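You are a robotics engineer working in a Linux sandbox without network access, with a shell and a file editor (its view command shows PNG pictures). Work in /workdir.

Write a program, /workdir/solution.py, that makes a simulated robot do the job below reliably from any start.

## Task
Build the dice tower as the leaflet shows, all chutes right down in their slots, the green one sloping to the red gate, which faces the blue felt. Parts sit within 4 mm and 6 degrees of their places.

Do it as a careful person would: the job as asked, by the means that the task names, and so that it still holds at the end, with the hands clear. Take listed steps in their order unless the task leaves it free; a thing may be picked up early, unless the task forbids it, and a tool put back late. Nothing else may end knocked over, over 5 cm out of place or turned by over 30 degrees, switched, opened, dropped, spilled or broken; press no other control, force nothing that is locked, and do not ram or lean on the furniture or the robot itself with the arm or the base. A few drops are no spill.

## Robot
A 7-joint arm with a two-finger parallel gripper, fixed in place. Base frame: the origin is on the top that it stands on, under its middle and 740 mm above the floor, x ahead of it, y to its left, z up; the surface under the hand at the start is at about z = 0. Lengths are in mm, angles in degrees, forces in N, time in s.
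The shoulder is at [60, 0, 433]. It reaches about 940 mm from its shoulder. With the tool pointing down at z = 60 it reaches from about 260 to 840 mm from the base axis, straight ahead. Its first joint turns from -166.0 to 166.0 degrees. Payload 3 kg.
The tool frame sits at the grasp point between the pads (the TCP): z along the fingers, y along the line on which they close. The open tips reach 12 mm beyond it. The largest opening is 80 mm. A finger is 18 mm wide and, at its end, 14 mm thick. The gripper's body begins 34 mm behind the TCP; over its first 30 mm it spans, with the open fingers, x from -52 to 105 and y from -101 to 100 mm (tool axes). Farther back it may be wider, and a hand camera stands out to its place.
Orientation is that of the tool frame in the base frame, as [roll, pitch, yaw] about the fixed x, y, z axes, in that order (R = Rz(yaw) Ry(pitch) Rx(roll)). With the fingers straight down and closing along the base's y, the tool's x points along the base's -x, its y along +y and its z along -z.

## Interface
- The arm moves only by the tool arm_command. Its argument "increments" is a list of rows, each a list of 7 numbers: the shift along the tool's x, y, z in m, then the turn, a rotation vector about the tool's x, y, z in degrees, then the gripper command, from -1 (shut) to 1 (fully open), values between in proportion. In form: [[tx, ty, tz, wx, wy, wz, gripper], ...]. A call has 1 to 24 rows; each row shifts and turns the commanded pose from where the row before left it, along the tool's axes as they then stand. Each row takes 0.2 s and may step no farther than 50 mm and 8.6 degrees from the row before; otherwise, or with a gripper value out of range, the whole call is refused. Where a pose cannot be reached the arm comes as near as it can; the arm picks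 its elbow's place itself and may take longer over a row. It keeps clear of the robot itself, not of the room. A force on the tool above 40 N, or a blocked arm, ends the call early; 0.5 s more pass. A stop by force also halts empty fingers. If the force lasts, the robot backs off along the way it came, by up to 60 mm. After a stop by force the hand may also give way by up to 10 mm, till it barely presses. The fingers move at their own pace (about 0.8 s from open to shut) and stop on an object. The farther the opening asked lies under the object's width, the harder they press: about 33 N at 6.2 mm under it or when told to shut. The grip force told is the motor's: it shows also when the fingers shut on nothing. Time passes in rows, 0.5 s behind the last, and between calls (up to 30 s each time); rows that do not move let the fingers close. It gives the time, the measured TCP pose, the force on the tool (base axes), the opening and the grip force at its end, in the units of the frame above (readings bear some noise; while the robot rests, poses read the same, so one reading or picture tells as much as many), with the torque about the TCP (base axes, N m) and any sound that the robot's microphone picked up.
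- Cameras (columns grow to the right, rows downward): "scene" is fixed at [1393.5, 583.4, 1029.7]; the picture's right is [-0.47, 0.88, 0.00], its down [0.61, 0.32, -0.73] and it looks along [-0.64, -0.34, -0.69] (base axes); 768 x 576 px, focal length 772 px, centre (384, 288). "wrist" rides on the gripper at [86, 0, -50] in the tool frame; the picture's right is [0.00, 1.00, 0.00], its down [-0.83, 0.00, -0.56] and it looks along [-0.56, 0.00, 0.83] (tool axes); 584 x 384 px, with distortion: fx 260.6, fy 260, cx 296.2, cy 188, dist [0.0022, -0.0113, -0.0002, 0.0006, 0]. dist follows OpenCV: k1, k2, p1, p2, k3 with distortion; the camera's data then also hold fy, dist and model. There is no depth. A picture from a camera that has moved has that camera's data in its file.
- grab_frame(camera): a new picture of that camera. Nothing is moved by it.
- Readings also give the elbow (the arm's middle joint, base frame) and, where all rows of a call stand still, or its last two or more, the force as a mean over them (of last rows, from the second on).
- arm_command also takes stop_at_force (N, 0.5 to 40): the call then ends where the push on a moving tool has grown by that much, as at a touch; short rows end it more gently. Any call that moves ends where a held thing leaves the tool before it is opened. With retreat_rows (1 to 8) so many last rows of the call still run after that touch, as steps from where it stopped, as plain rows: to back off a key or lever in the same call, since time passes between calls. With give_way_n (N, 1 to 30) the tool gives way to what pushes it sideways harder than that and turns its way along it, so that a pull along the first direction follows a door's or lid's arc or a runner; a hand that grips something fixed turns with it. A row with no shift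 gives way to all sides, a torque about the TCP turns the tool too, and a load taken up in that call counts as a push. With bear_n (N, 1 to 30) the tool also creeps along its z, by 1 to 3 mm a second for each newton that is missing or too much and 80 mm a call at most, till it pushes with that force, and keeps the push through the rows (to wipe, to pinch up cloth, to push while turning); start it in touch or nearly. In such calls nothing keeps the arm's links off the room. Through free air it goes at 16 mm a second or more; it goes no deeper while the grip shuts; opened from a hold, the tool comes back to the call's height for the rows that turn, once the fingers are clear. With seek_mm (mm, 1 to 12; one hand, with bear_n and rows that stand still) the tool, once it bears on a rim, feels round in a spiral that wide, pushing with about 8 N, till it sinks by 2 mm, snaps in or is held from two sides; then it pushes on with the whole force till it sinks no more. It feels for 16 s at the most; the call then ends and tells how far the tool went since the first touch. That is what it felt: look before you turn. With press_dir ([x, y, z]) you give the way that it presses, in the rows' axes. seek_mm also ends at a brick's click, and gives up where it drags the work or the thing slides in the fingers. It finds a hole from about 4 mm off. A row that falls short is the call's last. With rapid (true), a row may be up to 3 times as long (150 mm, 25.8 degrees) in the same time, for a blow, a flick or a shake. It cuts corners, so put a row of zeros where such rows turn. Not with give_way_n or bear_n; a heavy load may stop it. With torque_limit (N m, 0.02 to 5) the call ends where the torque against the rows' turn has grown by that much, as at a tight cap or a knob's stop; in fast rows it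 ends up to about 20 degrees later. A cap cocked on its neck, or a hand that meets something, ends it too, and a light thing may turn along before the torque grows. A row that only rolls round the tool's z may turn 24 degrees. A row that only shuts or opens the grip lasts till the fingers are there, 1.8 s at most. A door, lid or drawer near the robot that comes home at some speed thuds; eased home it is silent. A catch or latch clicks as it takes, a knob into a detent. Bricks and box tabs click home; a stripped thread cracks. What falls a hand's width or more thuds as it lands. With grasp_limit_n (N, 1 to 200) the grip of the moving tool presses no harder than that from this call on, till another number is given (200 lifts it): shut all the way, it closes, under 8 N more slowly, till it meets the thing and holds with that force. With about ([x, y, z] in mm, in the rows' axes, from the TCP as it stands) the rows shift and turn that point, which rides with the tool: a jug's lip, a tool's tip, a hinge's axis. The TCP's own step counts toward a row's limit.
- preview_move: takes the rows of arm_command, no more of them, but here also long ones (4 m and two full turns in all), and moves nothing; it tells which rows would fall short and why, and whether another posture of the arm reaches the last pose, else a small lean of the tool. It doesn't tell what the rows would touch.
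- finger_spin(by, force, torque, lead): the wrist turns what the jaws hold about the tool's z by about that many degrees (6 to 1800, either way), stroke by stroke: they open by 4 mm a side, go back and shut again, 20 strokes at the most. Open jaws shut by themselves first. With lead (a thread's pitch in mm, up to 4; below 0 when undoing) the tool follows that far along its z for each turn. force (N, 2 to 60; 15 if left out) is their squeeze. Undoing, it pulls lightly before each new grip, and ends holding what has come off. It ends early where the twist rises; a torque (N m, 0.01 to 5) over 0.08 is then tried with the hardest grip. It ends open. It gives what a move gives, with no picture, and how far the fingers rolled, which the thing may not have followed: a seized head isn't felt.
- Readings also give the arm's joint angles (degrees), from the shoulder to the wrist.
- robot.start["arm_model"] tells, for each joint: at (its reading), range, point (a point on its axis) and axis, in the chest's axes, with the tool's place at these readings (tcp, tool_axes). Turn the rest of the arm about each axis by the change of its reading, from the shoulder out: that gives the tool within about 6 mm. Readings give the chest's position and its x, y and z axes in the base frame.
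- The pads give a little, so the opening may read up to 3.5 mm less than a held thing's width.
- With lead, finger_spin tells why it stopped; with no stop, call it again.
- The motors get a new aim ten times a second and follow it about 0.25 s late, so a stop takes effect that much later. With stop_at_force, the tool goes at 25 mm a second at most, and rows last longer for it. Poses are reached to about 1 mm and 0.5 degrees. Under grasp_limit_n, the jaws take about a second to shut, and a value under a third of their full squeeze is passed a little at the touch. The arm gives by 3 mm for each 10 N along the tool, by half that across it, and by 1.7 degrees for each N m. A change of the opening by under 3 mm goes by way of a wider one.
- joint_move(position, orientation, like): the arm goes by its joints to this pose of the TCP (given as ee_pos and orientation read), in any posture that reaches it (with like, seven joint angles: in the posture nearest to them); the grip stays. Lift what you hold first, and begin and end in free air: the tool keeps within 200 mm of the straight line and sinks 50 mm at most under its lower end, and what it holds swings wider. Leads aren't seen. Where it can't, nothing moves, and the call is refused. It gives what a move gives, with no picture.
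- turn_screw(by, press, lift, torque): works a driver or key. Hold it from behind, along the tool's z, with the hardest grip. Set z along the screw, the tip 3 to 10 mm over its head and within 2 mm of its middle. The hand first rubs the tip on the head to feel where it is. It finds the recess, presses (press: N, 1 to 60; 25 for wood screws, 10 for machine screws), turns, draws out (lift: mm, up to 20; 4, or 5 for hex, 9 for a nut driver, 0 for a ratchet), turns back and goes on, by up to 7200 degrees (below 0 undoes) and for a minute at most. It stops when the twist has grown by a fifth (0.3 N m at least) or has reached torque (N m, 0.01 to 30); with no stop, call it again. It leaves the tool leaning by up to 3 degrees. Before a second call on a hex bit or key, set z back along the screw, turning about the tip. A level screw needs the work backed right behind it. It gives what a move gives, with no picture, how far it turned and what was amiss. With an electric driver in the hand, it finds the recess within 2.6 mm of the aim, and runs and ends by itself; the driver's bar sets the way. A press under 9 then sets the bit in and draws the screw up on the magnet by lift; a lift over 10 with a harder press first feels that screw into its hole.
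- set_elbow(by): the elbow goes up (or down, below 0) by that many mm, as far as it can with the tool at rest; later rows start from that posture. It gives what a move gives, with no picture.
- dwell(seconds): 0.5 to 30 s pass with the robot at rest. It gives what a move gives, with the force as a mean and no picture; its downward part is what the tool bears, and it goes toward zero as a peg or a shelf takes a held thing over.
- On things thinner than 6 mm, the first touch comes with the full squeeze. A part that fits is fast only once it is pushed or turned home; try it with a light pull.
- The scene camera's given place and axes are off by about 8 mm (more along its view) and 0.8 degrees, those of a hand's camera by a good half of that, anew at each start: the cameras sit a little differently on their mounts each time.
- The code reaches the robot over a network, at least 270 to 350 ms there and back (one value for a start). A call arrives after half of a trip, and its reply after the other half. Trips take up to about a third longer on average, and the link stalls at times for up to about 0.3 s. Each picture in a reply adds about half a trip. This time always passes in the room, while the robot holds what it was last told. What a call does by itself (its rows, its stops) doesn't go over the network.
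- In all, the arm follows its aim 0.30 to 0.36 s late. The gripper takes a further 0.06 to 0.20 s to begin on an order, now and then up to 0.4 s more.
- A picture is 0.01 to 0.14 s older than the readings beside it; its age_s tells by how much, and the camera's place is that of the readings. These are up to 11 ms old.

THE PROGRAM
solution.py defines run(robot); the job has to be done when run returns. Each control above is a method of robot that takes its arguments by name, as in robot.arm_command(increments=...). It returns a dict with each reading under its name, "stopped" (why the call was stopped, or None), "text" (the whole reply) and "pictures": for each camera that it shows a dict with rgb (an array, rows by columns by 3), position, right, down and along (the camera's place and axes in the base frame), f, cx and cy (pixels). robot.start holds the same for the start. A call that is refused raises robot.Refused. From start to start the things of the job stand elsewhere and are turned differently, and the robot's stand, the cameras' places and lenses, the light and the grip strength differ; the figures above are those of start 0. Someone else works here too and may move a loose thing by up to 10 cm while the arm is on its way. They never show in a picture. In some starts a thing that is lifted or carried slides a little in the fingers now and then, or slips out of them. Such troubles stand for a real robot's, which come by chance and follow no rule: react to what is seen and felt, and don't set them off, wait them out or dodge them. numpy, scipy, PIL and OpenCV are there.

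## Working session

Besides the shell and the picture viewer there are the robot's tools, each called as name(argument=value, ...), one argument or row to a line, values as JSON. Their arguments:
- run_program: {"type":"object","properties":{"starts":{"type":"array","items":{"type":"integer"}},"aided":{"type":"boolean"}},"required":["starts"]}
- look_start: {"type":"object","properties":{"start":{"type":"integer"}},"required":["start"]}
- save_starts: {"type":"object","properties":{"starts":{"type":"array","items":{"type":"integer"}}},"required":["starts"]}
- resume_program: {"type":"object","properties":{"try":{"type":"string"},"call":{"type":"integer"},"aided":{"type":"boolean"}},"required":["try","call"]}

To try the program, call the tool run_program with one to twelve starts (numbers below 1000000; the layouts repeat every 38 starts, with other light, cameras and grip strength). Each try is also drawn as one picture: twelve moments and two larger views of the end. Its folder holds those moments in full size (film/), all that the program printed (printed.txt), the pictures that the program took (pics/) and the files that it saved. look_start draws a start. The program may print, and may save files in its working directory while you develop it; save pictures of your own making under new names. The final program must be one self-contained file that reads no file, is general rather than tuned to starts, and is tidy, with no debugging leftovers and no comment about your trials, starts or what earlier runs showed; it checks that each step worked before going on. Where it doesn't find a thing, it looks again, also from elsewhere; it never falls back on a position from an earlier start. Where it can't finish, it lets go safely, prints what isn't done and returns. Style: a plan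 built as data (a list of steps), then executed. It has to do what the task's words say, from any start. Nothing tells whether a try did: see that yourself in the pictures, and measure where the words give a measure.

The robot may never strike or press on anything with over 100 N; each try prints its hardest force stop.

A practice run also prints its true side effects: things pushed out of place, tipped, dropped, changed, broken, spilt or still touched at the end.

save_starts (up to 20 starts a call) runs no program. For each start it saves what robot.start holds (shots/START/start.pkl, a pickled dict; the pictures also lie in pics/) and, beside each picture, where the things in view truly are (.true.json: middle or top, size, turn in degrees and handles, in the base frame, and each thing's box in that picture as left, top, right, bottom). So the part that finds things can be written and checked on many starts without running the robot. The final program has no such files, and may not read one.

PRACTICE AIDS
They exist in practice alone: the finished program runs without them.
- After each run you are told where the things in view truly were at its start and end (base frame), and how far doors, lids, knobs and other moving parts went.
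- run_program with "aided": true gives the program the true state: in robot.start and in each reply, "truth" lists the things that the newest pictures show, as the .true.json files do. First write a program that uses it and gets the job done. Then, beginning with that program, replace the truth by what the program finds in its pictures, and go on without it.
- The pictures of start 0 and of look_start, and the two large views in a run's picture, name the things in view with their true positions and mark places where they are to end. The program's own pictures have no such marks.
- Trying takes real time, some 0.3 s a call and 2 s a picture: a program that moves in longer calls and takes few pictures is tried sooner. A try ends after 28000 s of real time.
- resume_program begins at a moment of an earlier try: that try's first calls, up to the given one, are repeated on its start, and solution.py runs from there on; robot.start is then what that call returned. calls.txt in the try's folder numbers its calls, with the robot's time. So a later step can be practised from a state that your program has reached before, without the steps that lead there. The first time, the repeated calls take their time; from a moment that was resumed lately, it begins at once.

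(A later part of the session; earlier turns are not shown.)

```bash
cd /workdir && cat src/g_*.py src/f_*.py src/d_*.py
```

```text
# ------------------------------------------------------------------- knowing the work place

SHAPES = {"base": BASE, "leaflet": LEAFLET, "chute tray": CHUTE_TRAY, "wall tray": WALL_TRAY, "crown": CROWN,
          "first side wall": SIDE_WALL, "second side wall": SIDE_WALL, "green chute": LONG_CHUTE,
          "first yellow chute": SHORT_CHUTE, "second yellow chute": SHORT_CHUTE,
          "red wall": RED_WALL, "blue wall": BLUE_WALL}
# The tray that a plate comes on, and its slot in that tray's rack.
RACKS = {"first side wall": ("chute tray", -55, -65), "second side wall": ("chute tray", -55, 5),
         "green chute": ("chute tray", 55, 75), "first yellow chute": ("chute tray", 55, 5),
         "second yellow chute": ("chute tray", 55, -65),
         "red wall": ("wall tray", -55, -65), "blue wall": ("wall tray", -55, 5)}
TRAYS = ("chute tray", "wall tray")
PAINT = {SIDE_WALL: "sand", LONG_CHUTE: "green", SHORT_CHUTE: "yellow", RED_WALL: "red", BLUE_WALL: "blue", CROWN: "stone"}
DOWN = ry(180)
RAISED = (-15, 0, 115, 0, 105, 0)          # joints 2 to 7 with the hand high and the elbow over the shoulder
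# Sets of views, each a choice of turns from the outward direction, of elevations and of distances.
WIDE_VIEWS = [((0, 25, -25), (75, 62, 50, 40), (400, 470, 340)), ((90, -90, 60, -60, 120, -120), (60, 50, 40), (400, 470, 340))]
CLOSE_VIEWS = [((0, 25, -25), (85, 72, 55, 40), (200, 250, 310)), ((80, 110, 50), (55, 65, 42), (200, 250, 310)),
               ((-80, -110, -50), (55, 65, 42), (200, 250, 310))]


def up(mm):
    return shift(0, 0, mm)


def viewpoint(target, azimuth, elevation, distance):
    """The tool pose from which the wrist camera looks at a point."""
    return shift(*target) @ rz(azimuth) @ ry(90 + elevation) @ rz(90) @ up(-distance) @ inv(MOUNT)


def outward(point, *turns):
    """Compass directions, counted from the one that leads from the shoulder to a point."""
    return [heading(point - SHOULDER) + turn for turn in turns]


def lying(shape):
    """The ways in which a part can lie on the table, with its top toward x."""
    return [ry(90) @ rz(turn) for turn in ((90, -90, 0, 180) if shape is CROWN else (90, -90))]


def covering_balls(shape, pose):
    radius = max(10.0, shape.half.min())
    axes = [middle + span(max(half - radius / 2, 0), int(np.ceil(half / radius)))
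            if half > radius else middle for middle, half in zip(shape.middle, shape.half)]
    centres = apply(pose, grid(*axes))
    return np.c_[centres, np.full(len(centres), radius)]


class Room:
    """Keeps track of where the things are, looks at them, and moves the arm between them."""

    def __init__(self, robot):
        self.hand = Hand(robot)
        self.things = {name: Thing(name, shape) for name, shape in SHAPES.items()}
        self.correction = {"wrist": np.eye(4), "scene": np.eye(4)}
        self.white = {}
        self.margin = 25.0
        self.limits = []
        self.racked = set(RACKS)
        self.built = []

    # ---- what is where

    @property
    def tower(self):
        return self.things["base"].pose @ TOWER

    def known(self, without=()):
        return [thing for thing in self.things.values() if thing.pose is not None and thing.name not in without]

    def table_frame(self):
        """From the kit's row on the table: x leads from tray to tray, y toward the leaflet (a mirrored frame will do)."""
        first, second, leaflet = (self.things[name].pose[:3, 3] for name in (*TRAYS, "leaflet"))
        along = unit(second - first)
        back = unit(leaflet - first - along * ((leaflet - first) @ along))
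        return frame(np.array([along, back, Z]).T, first)

    def fence(self):
        """Boxes behind the leaflet and past both trays: the arm stays over the table, for walls may stand there."""
        table = self.table_frame()
        leaflet, tray = (apply(inv(table), self.things[name].pose[:3, 3]) for name in ("leaflet", TRAYS[1]))
        return [(table @ shift(x, y), np.full(3, 2000.0))
                for x, y in ((0, leaflet[1] + 2230), (-2400, 0), (tray[0] + 2400, 0))]

    def boxes(self, without=()):
        out = list(self.limits)
        for thing in self.known(without):
            if thing.shape is LEAFLET:
                out.append((thing.pose @ BOARD @ shift(0, 60, 148), np.array([210, 60, 150]) + self.margin + 3))
            elif thing.name in TRAYS:
                out.append((thing.pose @ up(6), np.array([125, 130, 6]) + self.margin))
                out.append((thing.pose @ shift(-55, -30, 13), np.array([37, 48, 13]) + self.margin))
            elif not thing.held:
                out.append(thing.box(self.margin))
        return out

    def in_hand(self):
        return next((thing for thing in self.known() if thing.held), None)

    def load(self):
        part = self.in_hand()
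        return np.r_[finger_balls(self.hand.opening), covering_balls(part.shape, part.pose) if part else NO_LOAD]

    def set_pose(self, name, pose):
        """Notes a thing's new place, and that of all that stands in it."""
        thing = self.things[name]
        for part, (tray, x, y) in RACKS.items():
            if tray == name and part in self.racked:
                self.things[part].pose = pose @ shift(x, y, TRAY_FLOOR)
        if name == "base":
            for part in self.built:
                self.things[part].pose = pose @ inv(thing.pose) @ self.things[part].pose
        thing.pose = pose

    def ground(self, point):
        """The height of the table, or of the floor of a tray, under a point."""
        on_tray = any((np.abs(apply(inv(self.things[tray].pose), point)[:2]) < (120, 125)).all() for tray in TRAYS)
        return TRAY_FLOOR if on_tray else 0.0

    def is_clear(self, points, without):
        """Whether some points all lie above the table and outside the things on it."""
        return points[:, 2].min() > 0 and not any(thing.shape.contains(apply(inv(thing.pose), points)).any()
                                                  for thing in self.known([without]))

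    # ---- moving and looking

    def carrying_risk(self, points):
        """Grows where it is unwise to carry things: toward the table's front edge, and high up."""
        return 7 * ramp(-apply(inv(self.table_frame()), points)[..., 1], -20, 150) ** 2 + 8 * ramp(points[..., 2], 280, 600)

    def go(self, q):
        for margin in (30.0, 15.0):
            way = route(self.hand.q, q, self.boxes(), self.load(), margin, self.in_hand() and self.carrying_risk)
            if way:
                for posture in way:
                    self.hand.hop(posture)
                self.hand.rest()
                return
        raise OutOfReach("no free way for the arm")

    def picture(self, camera="wrist", data=None):
        data = data or self.hand.order("grab_frame", camera=camera)["pictures"][camera]
        return Picture(data, self.correction[camera], self.hand.q, self.hand.opening, camera == "wrist",
                       self.white.get(camera))

    def look(self, target, azimuths, elevations, distances, thing=None):
        """Takes a wrist picture of a point from the handiest of the given views; earlier ones are preferred."""
        boxes, load, best, posture = self.boxes(), self.load(), -np.inf, None
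        views = [(0.01 * i + 0.06 * j + 0.12 * k, viewpoint(target, azimuth, elevation, distance))
                 for (i, azimuth), (j, elevation), (k, distance)
                 in itertools.product(enumerate(azimuths), enumerate(elevations), enumerate(distances))]
        for cost, pose in sorted(views, key=lambda view: view[0]):
            if worth(1.0) - cost < best:
                break
            cost += max(0, 1 - room_at([pose], boxes, load) / 22)
            value, _, q = best_posture([[pose]], boxes, self.hand.q, load, step=7.0)
            if thing is not None and value - cost > best:
                cost += 1.5 * self.hidden_share(thing, (pose @ MOUNT)[:3, 3])
            if value - cost > best:
                best, posture = value - cost, q
        if posture is None:
            raise OutOfReach("no place to look from")
        self.go(posture)
        return self.picture()

    def hidden_share(self, thing, eye):
        points = apply(thing.pose, thing.shape.points[::7])
        hidden = np.zeros(len(points), bool)
        for other in self.known([thing.name]):
            if not other.held:
                hidden |= other.shape.hides(apply(inv(other.pose), eye), apply(inv(other.pose), points))
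        return hidden.mean()

    def measure(self, name, pictures, doubt, enough, pivot=(0, 0, 0)):
        """Refines a thing's place by its edges, if they are found well enough; tells whether they were."""
        thing = self.things[name]
        found = Thing(name, thing.shape, thing.pose, thing.held)
        result = fit(pictures, found, self.known([name]), doubt, pivot)
        if result.quality >= enough:
            self.set_pose(name, found.pose)
        return result.quality >= enough

    def confirm_base(self, picture):
        """Tells whether a picture shows the base near its place; a small change counts only in part."""
        before = self.things["base"].pose
        if not self.measure("base", [picture], (1.5, 1.5, 0, 0, 0, 0.7), 0.45, TOWER[:3, 3]):
            return False
        distance, angle = gap(before @ TOWER, self.tower)
        if distance < 2.3 and angle < 1.5:
            self.set_pose("base", before)
            self.measure("base", [picture], (0.15, 0.15, 0, 0, 0, 0.12), 0.0, TOWER[:3, 3])
        return True

    # ---- finding the kit

    def mask_leaflet(self, pictures):
        """Keeps the leaflet's drawings from being taken for the parts that they show."""
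        pose = self.things["leaflet"].pose
        for picture in pictures if pose is not None else ():
            picture.block(apply(pose, on_board(span(210, 9), span(148, 7) + 148)))

    def survey(self):
        """Finds the large things in the scene camera's pictures, with the arm raised out of their way."""
        hand, start = self.hand, self.hand.robot.start["pictures"]["scene"]
        pictures = [self.picture("scene", start)]
        self.white["scene"] = pictures[0].white
        eye, along = pictures[0].pose[:3, 3], pictures[0].pose[:3, 2]
        middle = eye - along * eye[2] / along[2]
        area = middle + grid(span(480, 17), span(480, 17), (0, 160))

        def in_view(q):
            view = Picture(start, np.eye(4), q, 80, False, self.white["scene"])
            return view.free[view.index(view.project(area))].mean()

        hand.move(up(max(0, 440 - hand.aim[2, 3])) @ hand.aim)
        wanted = ["leaflet", "base", *TRAYS]
        raised = sorted((np.r_[azimuth, RAISED] for azimuth in outward(middle, 0, 30, -30)), key=in_view, reverse=True)
        for q, enough in zip(raised, (0.75, 0.7, 0.58)):
            hand.hop(q)
            hand.rest()
            pictures.append(self.picture("scene"))
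            for name in list(wanted):
                pose, quality = SIGNS[name].spot(pictures, middle, 700)
                trace("spot", name, quality)
                if quality > enough:
                    self.set_pose(name, pose)
                    wanted.remove(name)
                self.mask_leaflet(pictures)
            if not wanted:
                self.limits = self.fence()
                return
        raise Trouble("cannot find the " + " and the ".join(wanted))

    def overview(self, point, turns=(0, 45, -45, 90, -90)):
        picture = self.look(point, outward(point, *turns), (75, 62, 50), (400, 470, 340))
        self.white.setdefault("wrist", picture.white)
        return picture

    def locate(self, name):
        """Finds a thing near its last known place from above, and measures it roughly."""
        thing = self.things[name]
        centre = apply(thing.pose, thing.shape.middle)
        pictures = []
        for turns in ((0, 45, -45, 90, -90), (70, 110, 140), (-70, -110, -140)):
            pictures.append(self.overview(centre, turns))
            if name != "leaflet":
                self.mask_leaflet(pictures[-1:])
            pose, quality = SIGNS[name].spot(pictures, centre, 200, step=7.0)
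            trace("spot", name, quality)
            if quality > 0.55:
                found = Thing(name, thing.shape, pose)
                if fit(pictures, found, [], (5, 5, 0, 0, 0, 2.5)).quality > 0.45 or quality > 0.72:
                    self.set_pose(name, found.pose)
                    return pictures
        raise Trouble(f"cannot find the {name}")

    def spot_crown(self, picture, around, radius):
        self.mask_leaflet([picture])
        pose, quality = SIGNS["crown"].spot([picture], around, radius, (TRAY_FLOOR, 0), step=7.0)
        trace("spot crown", quality)
        if quality < 0.8:
            return False
        pose, _ = SIGNS["crown"].spot([picture], pose[:3, 3], 50, (self.ground(pose[:3, 3]),), step=4.0)
        self.things["crown"].pose = pose
        return self.measure("crown", [picture], (3, 3, 0, 0, 0, 3), 0.3)

    def calibrate_camera(self):
        """Measures the wrist camera's mount on the base, then finds all things again with that camera."""
        base = self.things["base"]
        self.correction["wrist"][:] = np.eye(4)
        overviews = self.locate("base")
        target = apply(base.pose, (-25, 0, 28))
        pictures = [self.look(target, outward(target, *turns), elevations, (165, 200, 240))
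                    for turns, elevations in (((0, 20, -20), (85, 75)), ((80, 100, 60), (60, 70)),
                                              ((-80, -100, -60), (60, 70)), ((0, 25, -25), (42, 50)))]
        quality = calibrate(pictures, base, self.correction["wrist"])
        trace("calibrate", quality, untwist(self.correction["wrist"]))
        if min(quality) < 0.35:
            raise Trouble("the pictures of the base do not agree")
        self.locate("leaflet")
        overviews = self.locate("wall tray") + overviews + self.locate("chute tray")
        any(self.spot_crown(picture, self.things["wall tray"].pose[:3, 3], 420) for picture in overviews)
        self.margin, self.limits = 2.0, self.fence()


    # ---- finding a part that has gone astray

    def seek_in(self, part, views, around, radius):
        """Takes such of some views as the arm can reach; if they show the part, notes its rough pose and returns them."""
        pictures = []
        for turns, elevations, distances in views:
            with contextlib.suppress(OutOfReach):
                pictures.append(self.look(around, outward(around, *turns), elevations, distances))
        if len(pictures) < 2:
            return None
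        alike = [apply(other.pose, other.shape.points) for other in self.known([part.name]) if other.shape is part.shape]
        if part.shape is BLUE_WALL:
            alike.append(apply(self.things["base"].pose, np.c_[FELT, np.full(4, 10)]))
        searched = [copy.copy(picture) for picture in pictures]
        for picture in searched:
            picture.free = picture.free.copy()
            for points in alike:
                picture.block(points)
        self.mask_leaflet(searched)
        pose, quality = silhouette(part.shape, PAINT[part.shape]).seek(searched, around, radius,
                                                                      lying(part.shape) + [np.eye(4), DOWN])
        trace("seek", part.name, quality, pose is not None and apply(pose, part.shape.middle))
        if quality < 0.6:
            return None
        part.pose = pose
        return pictures

    def inspect(self, part):
        """Measures from close by how a part lies; returns the pictures, or None and forgets its pose if it isn't there."""
        middle = part.shape.middle
        pictures = self.seek_in(part, CLOSE_VIEWS, apply(part.pose, middle), 90)
        if pictures:
            turned = [part.pose @ shift(*middle) @ turn @ shift(*-middle) for turn in (rx(0), rx(180), ry(180), rz(180))]
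            part.pose, quality = best_fit(pictures, part, turned, self.known([part.name]), ([2.5] * 6, [1] * 6), middle)
            trace("inspect", quality, apply(part.pose, middle), part.pose[2, :3])
            if quality > 0.52:
                return pictures
        part.pose = None
        return None

    def seek(self, part, last_seen):
        """Finds a part wherever and however it lies: round the place where it was last seen, then all over the table."""
        pictures = self.inspect(part) if part.pose is not None else None
        for around in [last_seen] + [self.things[name].pose[:3, 3] for name in ("base", *TRAYS, "leaflet")]:
            if not pictures and self.seek_in(part, WIDE_VIEWS, around * [1, 1, 0], 320):
                pictures = self.inspect(part)
        if not pictures:
            raise Trouble(f"cannot find the {part.name}")
        return pictures

# --------------------------------------------------------------------------- robot controls


class Trouble(Exception):
    """A step did not work out."""


class Refusal(Trouble):
    """The robot would not carry out an order."""


class OutOfReach(Trouble):
    """There is no posture for what was asked."""


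class Hand:
    """The robot's controls in terms of tool poses; keeps the commanded pose and the last readings."""

    def __init__(self, robot):
        self.robot = robot
        self.jaws = 1.0
        self.note(robot.start)
        self.aim = self.pose

    def note(self, reply):
        self.pose = frame(Rotation.from_euler("xyz", reply["orientation"], degrees=True).as_matrix(), reply["ee_pos"])
        self.q = np.array(reply["joint angles"], float)
        self.opening = reply["grip_width"]
        self.stopped = reply.get("stopped")
        if self.stopped:
            self.aim = self.pose
        return self.stopped

    def order(self, control, **arguments):
        try:
            return getattr(self.robot, control)(**arguments)
        except self.robot.Refused as refusal:
            raise Refusal(f"{control} was refused ({refusal})")

    def follow(self, poses, **options):
        for first in range(0, len(poses), 24):
            batch = [self.aim] + poses[first:first + 24]
            steps = [untwist(inv(a) @ b) for a, b in zip(batch, batch[1:])]
            rows = [[*(step[:3] / 1000).tolist(), *step[3:].tolist(), self.jaws] for step in steps]
            reply = self.order("arm_command", increments=rows, **options)
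            self.aim = batch[-1]
            if self.note(reply):
                if "row's line" in self.stopped:
                    self.aim = min(subdivide(batch, 0.2, 1)[::-1], key=lambda pose: gap(pose, self.pose)[0])
                break
        return self.stopped

    def move(self, *path, mm=20.0, degrees=6.0):
        """Follows straight lines through poses in free air, and comes to rest."""
        if self.follow(subdivide([self.aim, *path], mm, degrees) + [path[-1]]):
            raise Trouble(f"the arm was stopped ({self.stopped})")
        if gap(self.pose, self.aim)[0] > 6:
            self.aim = self.pose
            raise Trouble("the arm fell short")

    def feel(self, *path, force, mm=1.2):
        """Follows straight lines slowly till the tool touches something; tells whether it did."""
        stopped = self.follow(subdivide([self.aim, *path], mm, 1.5) + [path[-1]], stop_at_force=force)
        if stopped and "force" not in stopped:
            raise Trouble(f"the arm was stopped ({stopped})")
        return bool(stopped)

    def settle(self, within=0.5):
        """Takes out what the joints' friction leaves of the tool's error."""
        goal = self.aim
        for _ in range(2):
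            error = (goal - self.pose)[:3, 3]
            if np.linalg.norm(error) > within:
                self.move(shift(*0.8 * error) @ self.aim)

    def rest(self, seconds=0.5):
        self.note(self.order("dwell", seconds=seconds))

    def set_jaws(self, opening):
        self.jaws = float(np.clip(opening / 40 - 1, -1, 1))
        self.follow([self.aim] * 4)

    def hop(self, q):
        """Goes straight by the joints to a posture; a leg that the robot refuses is gone by rows instead."""
        for leg in short_legs(self.q, q):
            pose = tool_pose(leg)
            angles = Rotation.from_matrix(pose[:3, :3]).as_euler("xyz", degrees=True)
            try:
                reply = self.order("joint_move", position=pose[:3, 3].tolist(), orientation=angles.tolist(),
                                   like=leg.tolist())
            except Refusal:
                trace("NOTE hop by rows")
                self.move(*(tool_pose(self.q + (leg - self.q) * share) for share in np.linspace(0.1, 1, 10)))
                continue
            self.aim = pose
            if self.note(reply):
                raise Trouble(f"the arm was stopped ({self.stopped})")


# ---------------------------------------------------------------------------------- the kit


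def encloses(rings, points):
    """Which points (n, 2) lie within the first of some polygons and in none of the others."""
    a, b = np.concatenate(rings), np.concatenate([np.roll(ring, -1, 0) for ring in rings])
    u, v = points[:, :1], points[:, 1:]
    slope = (b[:, 0] - a[:, 0]) / np.where(a[:, 1] == b[:, 1], 1, b[:, 1] - a[:, 1])
    return (((a[:, 1] > v) != (b[:, 1] > v)) & (u < a[:, 0] + (v - a[:, 1]) * slope)).sum(1) % 2 == 1


class Shape:
    """A solid made of prisms: its faces, which hide things, and points along its edges."""

    def __init__(self, *prisms, step=3.0):
        self.prisms, self.faces, self.depths, samples = prisms, [], [], []
        for rings, pose, low, high, drawn in prisms:
            rings = [np.array(ring, float) for ring in rings]
            axis = pose[:3, 2]

            def lift(ring, height):
                return apply(pose, np.c_[ring, np.full(len(ring), height)])

            self.faces += [([lift(r, low) for r in rings], -axis), ([lift(r, high) for r in rings], axis)]
            for index, ring in enumerate(rings):
                along = np.roll(ring, -1, 0) - ring
                area = (ring[:, 0] * along[:, 1] - ring[:, 1] * along[:, 0]).sum()
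                sense = np.sign(area) * (1 if index == 0 else -1)
                out = unit(np.c_[along[:, 1], -along[:, 0], np.zeros(len(ring))]) @ pose[:3, :3].T * sense
                bottom, top = lift(ring, low), lift(ring, high)
                for i in range(len(ring)):
                    j = (i + 1) % len(ring)
                    self.faces.append(([np.array([bottom[i], bottom[j], top[j], top[i]])], out[i]))
                    convex = np.cross(out[i], out[j]) @ axis * sense * np.linalg.det(pose[:3, :3]) > 0.5
                    for kind, a, b, other in (("low", bottom[i], bottom[j], -axis), ("high", top[i], top[j], axis),
                                              ("rib" if convex else "fold", bottom[j], top[j], out[j])):
                        length = np.linalg.norm(b - a)
                        if kind in drawn and length > 3:
                            count = max(2, round((length - 1.5) / step))
                            samples += [(a + unit(b - a) * (0.75 + (k + 0.5) * (length - 1.5) / count), unit(b - a),
                                         out[i], other) for k in range(count)]
            self.depths = np.r_[self.depths, np.full(len(samples) - len(self.depths), np.clip((high - low) * 0.65, 5, 17))]
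        self.points, self.tangents, self.first_normal, self.second_normal = \
            np.array(samples, float).reshape(-1, 4, 3).transpose(1, 0, 2)
        corners = np.concatenate([rings[0] for rings, _ in self.faces])
        self.middle, self.half = (corners.max(0) + corners.min(0)) / 2, np.ptp(corners, axis=0) / 2

    def hides(self, eye, points):
        """Which points the solid hides from an eye, all in the solid's frame."""
        rays = points - eye
        reach = np.linalg.norm(rays, axis=1)
        along = np.clip(((self.middle - eye) * rays).sum(1) / reach ** 2, 0, 1)
        near = np.flatnonzero(np.linalg.norm(eye + rays * along[:, None] - self.middle, axis=1)
                              < np.linalg.norm(self.half))
        hidden = np.zeros(len(points), bool)
        for rings, normal in self.faces if len(near) else ():
            height = (eye - rings[0][0]) @ normal
            if height <= 0:
                continue
            depth = (rings[0][0] - points[near]) @ normal
            behind = near[depth > 0.05]
            if not len(behind):
                continue
            hits = eye + rays[behind] * (height / (height + depth[depth > 0.05]))[:, None]
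            plane = np.delete(np.arange(3), np.abs(normal).argmax())
            hidden[behind] |= encloses([ring[:, plane] for ring in rings], hits[:, plane])
        return hidden

    def contains(self, points):
        inside = np.zeros(len(points), bool)
        near = np.flatnonzero((np.abs(points - self.middle) <= self.half).all(1))
        for rings, pose, low, high, _ in self.prisms if len(near) else ():
            local = apply(inv(pose), points[near])
            inside[near] |= (local[:, 2] >= low) & (local[:, 2] <= high) & encloses(rings, local[:, :2])
        return inside


def oblong(x0, x1, y0, y1):
    return [(x0, y0), (x1, y0), (x1, y1), (x0, y1)]


def slab(outline, low, high, *holes, drawn=("high",)):
    return [outline, *holes], np.eye(4), low, high, drawn


def inset(ring, depth):
    ring = np.array(ring, float)
    after = unit(np.roll(ring, -1, 0) - ring)
    before = np.roll(after, 1, 0)
    sense = np.sign((ring[:, 0] * np.roll(ring[:, 1], -1) - ring[:, 1] * np.roll(ring[:, 0], -1)).sum())
    return ring + depth * sense * (before + after)[:, ::-1] * [-1, 1] / (1 + (before * after).sum(1))[:, None]


def plate(outline, *holes):
    """An upright plate, x along its width and z up from its foot; rounded edges make it look a little smaller."""
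    return [inset(outline, 0.45), *holes], rx(90), -2.35, 2.35, ("low", "high", "rib")


def tee(width, foot_width, foot, height):
    w, f = width / 2, foot_width / 2
    return [(-w, height), (-w, foot), (-f, foot), (-f, 0), (f, 0), (f, foot), (w, foot), (w, height)]


WALL_HEIGHT, TAB, SKIRT = 174.0, 20.0, 10.0
WALL_OFFSET = 30.8                         # from the tower's axis to the middle of each wall
TOWER = shift(-55, 0, 8)                   # foot of the tower in the base's frame; x points to the felt
FELT = oblong(-10.2, 99.1, -44.1, 44.1)
SLOT_WIDTH = 5.7
# The sloping slots of a side wall: x and z of the blind end, and the side that they open to.
SLOTS = {"low": (-0.6, 50.0, -1), "middle": (6.1, 101.9, 1), "top": (-6.1, 143.0, -1)}


def slot_frame(name):
    """The blind end of a slot in its wall's frame: z up the slot, x across the wall's thickness."""
    x, z, side = SLOTS[name]
    return shift(x, 0, z) @ ry(45 * side) @ rz(90)


def slot_outline(name):
    """Corners of a slot from its lower lip to the top of its lead-in."""
    x, z, side = SLOTS[name]
    half, run = SLOT_WIDTH / 2 * np.sqrt(0.5), 28 - side * x
    return [(28 * side, z + run - 2 * half), (x + side * half, z - half), (x - side * half, z + half),
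            (22 * side, z + run - 6 + 2 * half), (28 * side, z + run + 2 * half + 2)]


def side_wall_outline():
    corners = tee(56, 40, TAB, WALL_HEIGHT)
    return (corners[:1] + slot_outline("top")[::-1] + slot_outline("low")[::-1] + corners[1:7]
            + slot_outline("middle") + corners[7:])


def base_shape():
    cx, w = TOWER[0, 3], 3.15
    slots = [oblong(cx - 20.5, cx + 20.5, s * WALL_OFFSET - w, s * WALL_OFFSET + w) for s in (-1, 1)]
    slots += [oblong(cx + s * WALL_OFFSET - w, cx + s * WALL_OFFSET + w, -25.5, 25.5) for s in (-1, 1)]
    return Shape(slab(oblong(-104.7, 104.7, -49.7, 49.7), 0, 27.5, FELT, *slots), slab(FELT, 0, 10, drawn=()), step=4)


def crown_shape():
    spans = ((-38.7, -27.6), (-12.8, 12.8), (27.6, 38.7))
    outline = oblong(-38.7, 38.7, -38.7, 38.7)
    merlons = [slab(oblong(*sx, *sy), 20, 29.8, drawn=("high", "rib"))
               for sx, sy in itertools.product(spans, spans) if not sx == sy == spans[1]]
    return Shape(slab(outline, SKIRT, 19.8, oblong(-27.6, 27.6, -27.6, 27.6), drawn=("low", "rib")),
                 slab(outline, 0, SKIRT, oblong(-34, 34, -34, 34), drawn=("low", "rib")), *merlons, step=4)


GATE = [(-17, 20.5), (17, 20.5)] + [(17 * np.cos(a), 46 + 17 * np.sin(a)) for a in np.linspace(0, np.pi, 9)]
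SIDE_WALL = Shape(plate(side_wall_outline()))
RED_WALL = Shape(plate(tee(66, 50, TAB, WALL_HEIGHT), GATE))
BLUE_WALL = Shape(plate(tee(66, 50, TAB, WALL_HEIGHT)))
LONG_CHUTE = Shape(plate(tee(74, 55, 34, 68)), step=2)
SHORT_CHUTE = Shape(plate(tee(74, 55, 14, 41)), step=2)
BASE = base_shape()
CROWN = crown_shape()
TRAY_FLOOR = 8.4
TRAY = (slab(oblong(-125, 125, -130, 130), 0, 12, oblong(-120, 120, -125, 125)),
        slab(oblong(-120, 120, -125, 125), 0, TRAY_FLOOR, drawn=()))
CHUTE_TRAY = Shape(*TRAY, slab(oblong(19, 91, -78, 88), 8, 18), slab(oblong(-87, -23, -78, 18), 8, 26), step=8)
WALL_TRAY = Shape(*TRAY, slab(oblong(-92, -18, -78, 18), 8, 26), step=8)
BOARD = shift(0, -96, 0) @ rx(-27)          # the leaflet's sheet in the leaflet's frame
LEAFLET = Shape(([oblong(-210, 210, 0, 297)], BOARD @ rx(90), -3, 0, ("high",)), step=12)
```

```bash
cd /workdir && cat rsim.py && cat rs_real.txt | head -120 && cat t_right.py && cat dev.py dev_tail.py drop_tail.py
```

```text
"""offline rescue: rsim.py real|flat indices"""
import sim,k
from sim import *
from dset import drops
import re
class Fake2(Fake):
    def arm_command(s,increments,**kw):
        p=tool_pose(s.q); part=s.B.in_hand()
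        for r in increments:
            p=p@twist(np.r_[np.array(r[:3])*1000,r[3:6]]); s.q=track([s.q],p,20)[0][0]; s.w=max((r[6]+1)*40,s.thick); s.chk(s.q[None])
            if part and kw.get('stop_at_force') and (p[:3,:3]@r[:3])[2]<0:
                pts=apply(p@part.pose,part.shape.points)
                if pts[:,2].min()<s.B.ground(pts.mean(0))-.3 and not s.infeel: return dict(s.reply(),stopped='force')
        return s.reply()
class Sim2(Sim):
    def seek(s,part,last):
        part.pose=s.true if part.pose is None else part.pose
        c=apply(part.pose,part.shape.middle); n=0
        for t,e,d in CLOSE_VIEWS:
            with contextlib.suppress(OutOfReach): s.look(c,outward(c,*t),e,d); n+=1
        if n<2: raise Trouble('views')
        return []
    def take(s,part,grip,*a):
        s.hand.robot.thick=grip.width; s.hand.robot.infeel=False; return super().take(part,grip,*a)
    def feel_in(s,*a):
        s.hand.robot.infeel=True; super().feel_in(*a); s.hand.robot.infeel=False
ORDER=list(FITTINGS)
def prepare(n,name):
    R_=Fake2(n); B=setup(n,Sim2,R_); R_.B=B; R_.thick=5; R_.infeel=False
    B.hand.hop(np.r_[heading(B.tower[:3,3]-SHOULDER),RAISED])
    B.make_room(CHUTES)
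    for o in ORDER[:ORDER.index(name)+1]:
        if o in B.racked: B.racked.remove(o); B.slots[o]=B.things[o].pose
        if o!=name: B.things[o].pose=B.tower@FITTINGS[o].seats[0]; B.built.append(o)
    B.things[name].pose=None
    return B
def attempt(tag,B,name,pose):
    t0=time.time(); B.true=pose; B.astray[name]=pose[:3,3]; notes.clear(); c=apply(pose,SHAPES[name].middle)
    try: B.install(name); out='ok'
    except Trouble as e: out='!! '+str(e)
    txt=' '.join(((f'G(w{a[3]:.0f} {a[4]:.2f})' if a[3] else '-') if a[0]=='grip' else 'TOWER' if a[1] else 'RACK' if a[2] else 'UPRIGHT' if a[4][2]>.9 else 'LYING') for a in notes)
    print(tag,name[:13],c.round(),'r%.0f'%np.hypot(*c[:2]),'z:',pose[2,:3].round(2).tolist(),out,txt,'%.0fs'%(time.time()-t0),flush=True)
k.trace=lambda *a: notes.append(a) if a[0] in('grip','put down') else None
if __name__=='__main__':
  if sys.argv[1]=='real':
    D=drops(); F=pickle.load(open('fallen.pkl','rb'))
    for i in map(int,sys.argv[2:]):
        if i not in F: continue
        r=D[i]; n=int(re.findall(r'start(\d+)',r['d'])[0])%38; B=prepare(n,r['name']); pose=F[i]
        if not B.is_clear(apply(pose,SHAPES[r['name']].points)+1.5*Z,r['name']): print(i,'collides'); continue
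        attempt(f'{i} L{n}',B,r['name'],pose)
  else:
    for i in map(int,sys.argv[2:]):
        rng=np.random.default_rng(i); n=i%38; name=ORDER[i%8]; B=prepare(n,name); sh=SHAPES[name]
        a=(B.slots.get(name) if name!='crown' else L[n]['crown'])[:3,3]; b=B.tower[:3,3]
        for _ in range(999):
            spot=(a+(b-a)*rng.uniform()+rng.normal(0,60,3))*[1,1,0]
            st=rng.choice(lying(sh)+([DOWN,np.eye(4)] if sh is CROWN else []))
            half=np.abs(st[:3,:3])@sh.half
            pose=shift(*spot[:2],B.ground(spot)+half[2])@rz(rng.uniform(0,360))@st@shift(*-sh.middle)
            P=apply(pose,sh.points)
            if B.is_clear(P+.7*Z,name) and box_clearance(np.pad(P,((0,0),(0,1)))[None],STAND)[0]>0 and apply(inv(B.table_frame()),P)[:,1].min()>-170: break
        attempt(f'{i} L{n}',B,name,pose)
2 L35 second yellow [149. 236.   2.] r279 z: [0.01, 1.0, -0.01] !! there is no grip on the second yellow chute as it lies - - - 49s
7 L36 red wall [751. 172.  13.] r771 z: [0.36, 0.93, 0.0] !! there is no grip on the red wall as it lies - - - 20s
8 L36 second yellow [611. 176.   2.] r636 z: [0.01, 1.0, 0.01] ok - - G(w74 0.48) LYING G(w74 0.15) RACK G(w5 0.43) 68s
12 L37 red wall [754. 158.  10.] r771 z: [-0.24, -0.97, 0.01] !! there is no grip on the red wall as it lies - - - 15s
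13 L37 second yellow [534. -64.   2.] r538 z: [-0.0, -1.0, 0.01] ok - - G(w42 0.46) LYING G(w74 0.21) RACK G(w5 0.51) 66s
17 L0 blue wall [638. 160.  22.] r658 z: [-0.46, 0.89, -0.06] !! there is no grip on the blue wall as it lies - - - 14s
19 L0 second yellow [541.  60.  25.] r544 z: [-0.32, -0.94, -0.14] !! there is no grip on the second yellow chute as it lies - - - 30s
20 L0 green chute [429.  -3.  13.] r429 z: [-0.3, -0.95, -0.02] ok - - G(w69 0.42) LYING - G(w74 0.21) UPRIGHT G(w5 0.43) 76s
29 L1 first side wa [517. 384.   8.] r644 z: [-0.01, 1.0, -0.04] ok - G(w56 0.41) RACK G(w5 0.44) 18s
33 L2 second yellow [429. 148.  21.] r454 z: [0.49, -0.87, -0.03] !! there is no grip on the second yellow chute as it lies - - - 54s
34 L2 green chute [492. 288.   3.] r570 z: [0.01, -1.0, -0.0] ok - - G(w74 0.28) LYING - G(w74 0.25) UPRIGHT G(w5 0.44) 61s
from rsim import *
def best(B,part,berth):
    out=0
    for st in lying(part.shape)[:1]:
        for g in any_grips(part.shape,st):
            if g.pose[2,2]<-.45 and room_at([up(2.5)@st@g.pose],[],finger_balls(jaws_for(g))[2:])>3:
                out=max([out]+[e.max(initial=0) for _,_,e,_ in B.placings(part,berth,g.pose,g.width)])
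                if out>.6: return out
    return out
for n in map(int,sys.argv[1:]):
    B=prepare(n,'red wall'); o=''
    for name in END_WALLS:
        part=B.things[name]
        if name=='blue wall':
            B.things['red wall'].pose=B.tower@FITTINGS['red wall'].seats[0]; B.built.append('red wall'); B.slots[name]=part.pose; part.pose=None
        tower=FITTINGS[name]._replace(grips=(),let_go=0.); own=B.parking(part); ch=own._replace(seats=B.parking(B.things['green chute']).seats)
        o+=f' | {name[:3]} '+' '.join('%.2f'%best(B,part,b) for b in (tower,own,ch))
    print(n,o,flush=True)
"""dev.py [last step] [run folder, step to resume]"""
import sys,glob,base64,pickle,os
src=''.join(open(f).read() for f in sorted(glob.glob('/workdir/src/[a-z]_*.py')))
open('/workdir/k.py','w').write(src+'\ndef trace(*a): pass\n')
last=int(sys.argv[1]) if len(sys.argv)>1 else 99
tail=open('/workdir/dev_tail.py').read()+f'\n_LAST={last}\n'
if len(sys.argv)>3:
    d=glob.glob(f'/workdir/runs/{sys.argv[2]}*')[0]; raw=open(f'{d}/ck{sys.argv[3]}.pkl','rb').read()
    if len(sys.argv)>4:
        import re
        ck=pickle.loads(raw); x=pickle.load(open(f'{d}/p{int(sys.argv[4]):03d}.pkl','rb'))
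        ck['calls']=int(re.search(r'\[(\d+)\] pic %s '%sys.argv[4],open(d+'/trace.txt').read())[1]); ck['pics']=int(sys.argv[4]); ck['aim']=x['pose']; ck['jaws']=-1. if x['opening']<13 else x['opening']/40-1
        for n,(pose,held) in x['things'].items():
            if held: ck['d'].setdefault('slots',{})[n]=ck['things'][n]['pose']; ck['d']['racked'].discard(n)
            ck['things'][n].update(pose=pose,held=held)
        if 'CALL' in os.environ: ck['calls']=int(os.environ['CALL']); ck['aim']=None
        raw=pickle.dumps(ck)
    tail+=f'_RESUME=pickle.loads(base64.b64decode({base64.b64encode(raw)!r}))\n'
    if int(d.split('/')[-1][:3])<=15 and int(sys.argv[3])>=5: tail+='_OFF=1\n'
    print('resume',d,'call',pickle.loads(raw)['calls'])
else: tail+='_RESUME=None\n'
tail+=f'_PATCH={os.environ.get("PATCH","")!r}\n'
tail+=f'_DROP={os.environ.get("DROP",0)}\n'
open('/workdir/solution.py','w').write(src+tail)
compile(src+tail,'s','exec')


# ======== dev wrapper ========
import pickle, base64, os, sys, time as _time, traceback
np.set_printoptions(precision=2, suppress=True, linewidth=250)
_OFF = 0
_S = dict(calls=0, pics=0, fits=0, B=None, t0=_time.time())
def _fmt(a):
    if isinstance(a, (float, np.floating)): return f"{a:.2f}"
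    if isinstance(a, (list, tuple)): return "[" + " ".join(_fmt(x) for x in a) + "]"
    return str(a)
def trace(*a):
    with open("trace.txt", "a") as f: f.write(f"[{_S['calls']}] " + " ".join(_fmt(x) for x in a) + "\n")
class _Count:
    def __init__(s, r): s._r = r; s.start = r.start; s.Refused = r.Refused
    def __getattr__(s, n):
        f = getattr(s._r, n)
        def g(**k):
            _S['calls'] += 1
            if _time.time() - _S['t0'] > 2700: raise RuntimeError('dev time limit')
            try: r = f(**k)
            except s.Refused as e:
                _S['calls'] -= 1
                trace('REFUSED', n, str(e), np.array(_S.get('q', [0])), np.array(k.get('like', [0]))); raise
            _S['q'] = r.get('joint angles', _S.get('q')); _S['text'] = r.get('text')
            if r.get('stopped'): trace('STOP', n, r['stopped'][:60], r.get('ft_force'), r.get('wrist_torque')); open('stops.txt', 'a').write(r['text'] + '\n\n')
            _S['t'] = r.get('time', _S.get('t')); _S['f'] = r.get('ft_force'); _S['tq'] = r.get('wrist_torque')
            if 'truth' in r: _S['truth'] = r['truth']
            if n == 'joint_move': trace('  hop', np.array(r['joint angles']), np.array(r['ee_pos']), r['grip_width'], r['time'])
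            for key in r:
                if 'sound' in key or 'micro' in key or 'heard' in key: trace('SOUND', key, r[key])
            return r
        return g
_pic0 = Room.picture
def _pic(self, camera="wrist", data=None):
    d = data or self.hand.robot.grab_frame(camera=camera)["pictures"][camera]
    p = _pic0(self, camera, d); p.n = _S['pics'] = _S['pics'] + 1
    trace('pic', p.n, camera)
    T = _S.get('truth')
    if T is not None:
        T = T['things'] if isinstance(T, dict) else T
        for t in self.things.values():
            if t.held and T:
                est = apply(t.seen_at(p), t.shape.middle)
                b = min(T, key=lambda e: np.linalg.norm(np.array(e['centre']) - est))
                trace('  TRUTH held', b['name'], 'err(tool)', (np.array(b['centre']) - est) @ self.hand.pose[:3, :3], 'tilt', b['tilt'], 'est', np.degrees(np.arccos(t.seen_at(p)[2, 2])), 'yaw', b['yaw'], 'est', heading(t.seen_at(p)[:3, 0]))
    pickle.dump(dict(data={k: v for k, v in d.items() if k != 'rgb'}, png=cv2.imencode('.png', np.asarray(d['rgb']))[1], camera=camera, q=self.hand.q, opening=self.hand.opening, corr=self.correction[camera].copy(), white=p.white,
                     things={n: (t.pose, t.held) for n, t in self.things.items()}, pose=self.hand.pose, truth=T), open(f"p{p.n:03d}.pkl", "wb"))
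    return p
Room.picture = _pic
_fit0 = fit
def fit(pictures, thing, others, doubt, pivot=(0, 0, 0), **k):
    before = thing.pose
    r = _fit0(pictures, thing, others, doubt, pivot, **k)
    _S['fits'] += 1
    trace('  fit', _S['fits'], thing.name, 'held' if thing.held else '', 'pics', [getattr(p, 'n', 0) for p in pictures], f"q {r.quality:.2f} n {r.count}", r.moved, r.spread)
    with open("fits.pkl", "ab") as f:
        pickle.dump(dict(id=_S['fits'], name=thing.name, held=thing.held, before=before, after=thing.pose, pics=[getattr(p, 'n', 0) for p in pictures], corr=pictures[0].correction.copy(), doubt=doubt, pivot=pivot, others=[(o.name, o.pose, o.held) for o in others if o is not thing]), f)
    return r
def _state(B):
    d = {k: v for k, v in B.__dict__.items() if k not in ('hand', 'things', 'scene_pictures')}
    return dict(d=d, things={n: {k: v for k, v in t.__dict__.items() if k != 'shape'} for n, t in B.things.items()}, aim=B.hand.aim, jaws=B.hand.jaws, calls=_S['calls'], pics=_S['pics'], fits=_S['fits'])
def _wrap(i, step):
    def action(B, *a):
        if _RESUME is not None and i < _RESUME['step'] + _OFF: return
        if _RESUME is not None and not _S.get('loaded'):
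            _S['loaded'] = True
            B.__dict__.update(_RESUME['d'])
            for n, v in _RESUME['things'].items(): B.things[n].__dict__.update(v)
            B.hand.aim, B.hand.jaws = B.hand.pose if _RESUME['aim'] is None else _RESUME['aim'], _RESUME['jaws']
            _S.update(calls=_RESUME['calls'], pics=_RESUME['pics'], fits=_RESUME['fits'])
            if _PATCH: exec(_PATCH)
            if B.in_hand() and B.hand.opening < 2: B.recover(False)
        if i > _LAST: return
        if not os.path.exists(f"ck{i}.pkl"):
            pickle.dump(dict(_state(B), step=i), open(f"ck{i}.pkl", "wb"))
        trace('==== step', i, step.title, 't', _S.get('t'), 'cpu', _time.process_time())
        try: return step.action(B, *a)
        except Exception as e:
            pickle.dump(dict(_state(B), step=i, q=B.hand.q, opening=B.hand.opening), open(f"ckT{_S['calls']}.pkl", "wb"))
            trace('TROUBLE', repr(e) if isinstance(e, Trouble) else traceback.format_exc()); open('stops.txt', 'a').write(str(_S.get('text')) + '\n\n'); raise
    return step._replace(action=action)
PLAN = [_wrap(i, s) for i, s in enumerate(PLAN)]
_run0 = run
_rec0 = Builder.recover
def _rec(self, afresh):
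    trace('NOTE recover', afresh)
    try: _rec0(self, afresh)
    except Trouble as e: trace('TROUBLE in recover', repr(e)); raise
Builder.recover = _rec
_goA = Room.go
def _goB(B, q):
    try: _goA(B, q)
    except OutOfReach:
        _S['noway'] = _S.get('noway', 0) + 1; trace('NOTE no way', _S['noway'], B.hand.q, q); pickle.dump(dict(_state(B), q=B.hand.q, goal=q, opening=B.hand.opening), open(f"noway{_S['noway']}.pkl", "wb")); raise
_go0 = _goB
def _go(B, q):
    part = B.in_hand()
    if _DROP and 'drops' not in _S:
        rng = _S['rng'] = np.random.default_rng(int(abs(B.hand.robot.start['ee_pos'][0]) * 100) + int(abs(B.hand.robot.start['pictures']['scene']['position'][0]) * 100))
        _S['drops'] = list(rng.choice(list(FITTINGS), _DROP, replace=False)) if isinstance(_DROP, int) else list(_DROP)
    if _DROP and part and part.name in _S['drops']:
        _S['drops'].remove(part.name); hand = B.hand; rng = _S['rng']
        way = [hand.q] + (route(hand.q, q, B.boxes(), B.load(), 30.) or route(hand.q, q, B.boxes(), B.load(), 15.))
        u = rng.uniform(0.05, .95) * (len(way) - 1); i = int(u)
        for w in way[1:i + 1]: hand.hop(w)
        hand.hop(way[i] + (way[i + 1] - way[i]) * (u - i))
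        d = unit((tool_pose(way[i + 1]) - hand.aim)[:3, 3] * [1, 1, 0]); hand.jaws = 0.
        hand.follow([shift(*d * k) @ hand.aim for k in (8, 16, 24, 24)]); hand.rest(1.5); hand.set_jaws(0)
        trace('NOTE TESTDROP', part.name, hand.aim[:3, 3]); raise Trouble('test drop')
    _go0(B, q)
Room.go = _go
def run(robot):
    robot = _Count(robot)
    if 'orientation' not in robot.start: robot.start = robot.dwell(seconds=0.5)
    _run0(robot)

# ======== drop data set ========
def _truth():
    T=_S['truth']; return T['things'] if isinstance(T,dict) else T
def _drop(B, fitting):
    rng=np.random.default_rng(int(abs(B.hand.robot.start['ee_pos'][0])*100)+len(B.racked))
    part=B.things[fitting.part]; hand=B.hand
    try:
        B.pick(part,fitting)
        _, index, q = best_posture(B.paths(fitting, inv(part.pose)), B.boxes(B.built), hand.q, finger_balls(14))
        way=[hand.q]+(route(hand.q,q,B.boxes(),B.load(),30.) or route(hand.q,q,B.boxes(),B.load(),15.))
        u=rng.uniform(0.05,.95)*(len(way)-1); i=int(u)
        for w in way[1:i+1]: hand.hop(w)
        hand.hop(way[i]+(way[i+1]-way[i])*(u-i))
        d=unit((tool_pose(way[i+1])-hand.aim)[:3,3]*[1,1,0]); at=apply(hand.aim@part.pose,part.shape.middle)
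        hand.jaws=0.
        hand.follow([shift(*d*k)@hand.aim for k in (12,24,36,36)])
        part.pose,part.held=None,False
        hand.set_jaws(80); hand.rest(1.5)
        trace('DROP',part.name,at)
        c=at*[1,1,0]; n0=_S['pics']
        B.overview(c); B.overview(c,(80,110,-80,-110))
        key={'side':'side wall','green':'long chute','yellow':'short chute','red':'red gate','blue':'blue end','crown':'crown'}
        nm=[v for k_,v in key.items() if k_ in part.name][0]
        B.picture('scene')
        _,n1=0,_S['pics']
        seen=[t for n in range(n0+1,n1+1) for t in pickle.load(open(f'p{n:03d}.pkl','rb'))['truth'] if nm in t['name'] and t['centre'][2]>-20]
        old=_S.setdefault('old',[])+[apply(t.pose,t.shape.middle) for t in B.known() if t.name in RACKS]
        seen=[t for t in seen if all(np.linalg.norm(np.array(t['centre'])-o)>6 for o in old)]
        rec=dict(name=part.name,at=at,over=list(range(n0+1,n1+1)),close=[],truth=seen[0] if seen else None)
        if seen:
            c=np.array(seen[0]['centre'],float); _S['old'].append(c); trace('LIES',seen[0])
            B.margin=25.
            try:
                for turns,el in (((0,30,-30),(85,72)),((80,110,50),(55,65)),((-80,-110,-50),(55,65))):
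                    rec['close'].append(B.look(c,outward(c,*turns),el,(220,260,300)).n)
            except Trouble as e: trace('TROUBLE',repr(e))
            B.margin=2.
        with open('drops.pkl','ab') as f: pickle.dump(rec,f)
    except Trouble as e:
        trace('TROUBLE',repr(e)); B.recover(False)
        if B.in_hand(): hand.set_jaws(80); part.pose,part.held=None,False
_F=[s.arguments[0] for s in PLAN if s.arguments and isinstance(s.arguments[0],Fitting)]
PLAN=PLAN[:3]+[Step('drop',_drop,(f,)) for f in _F[::-1]]
```

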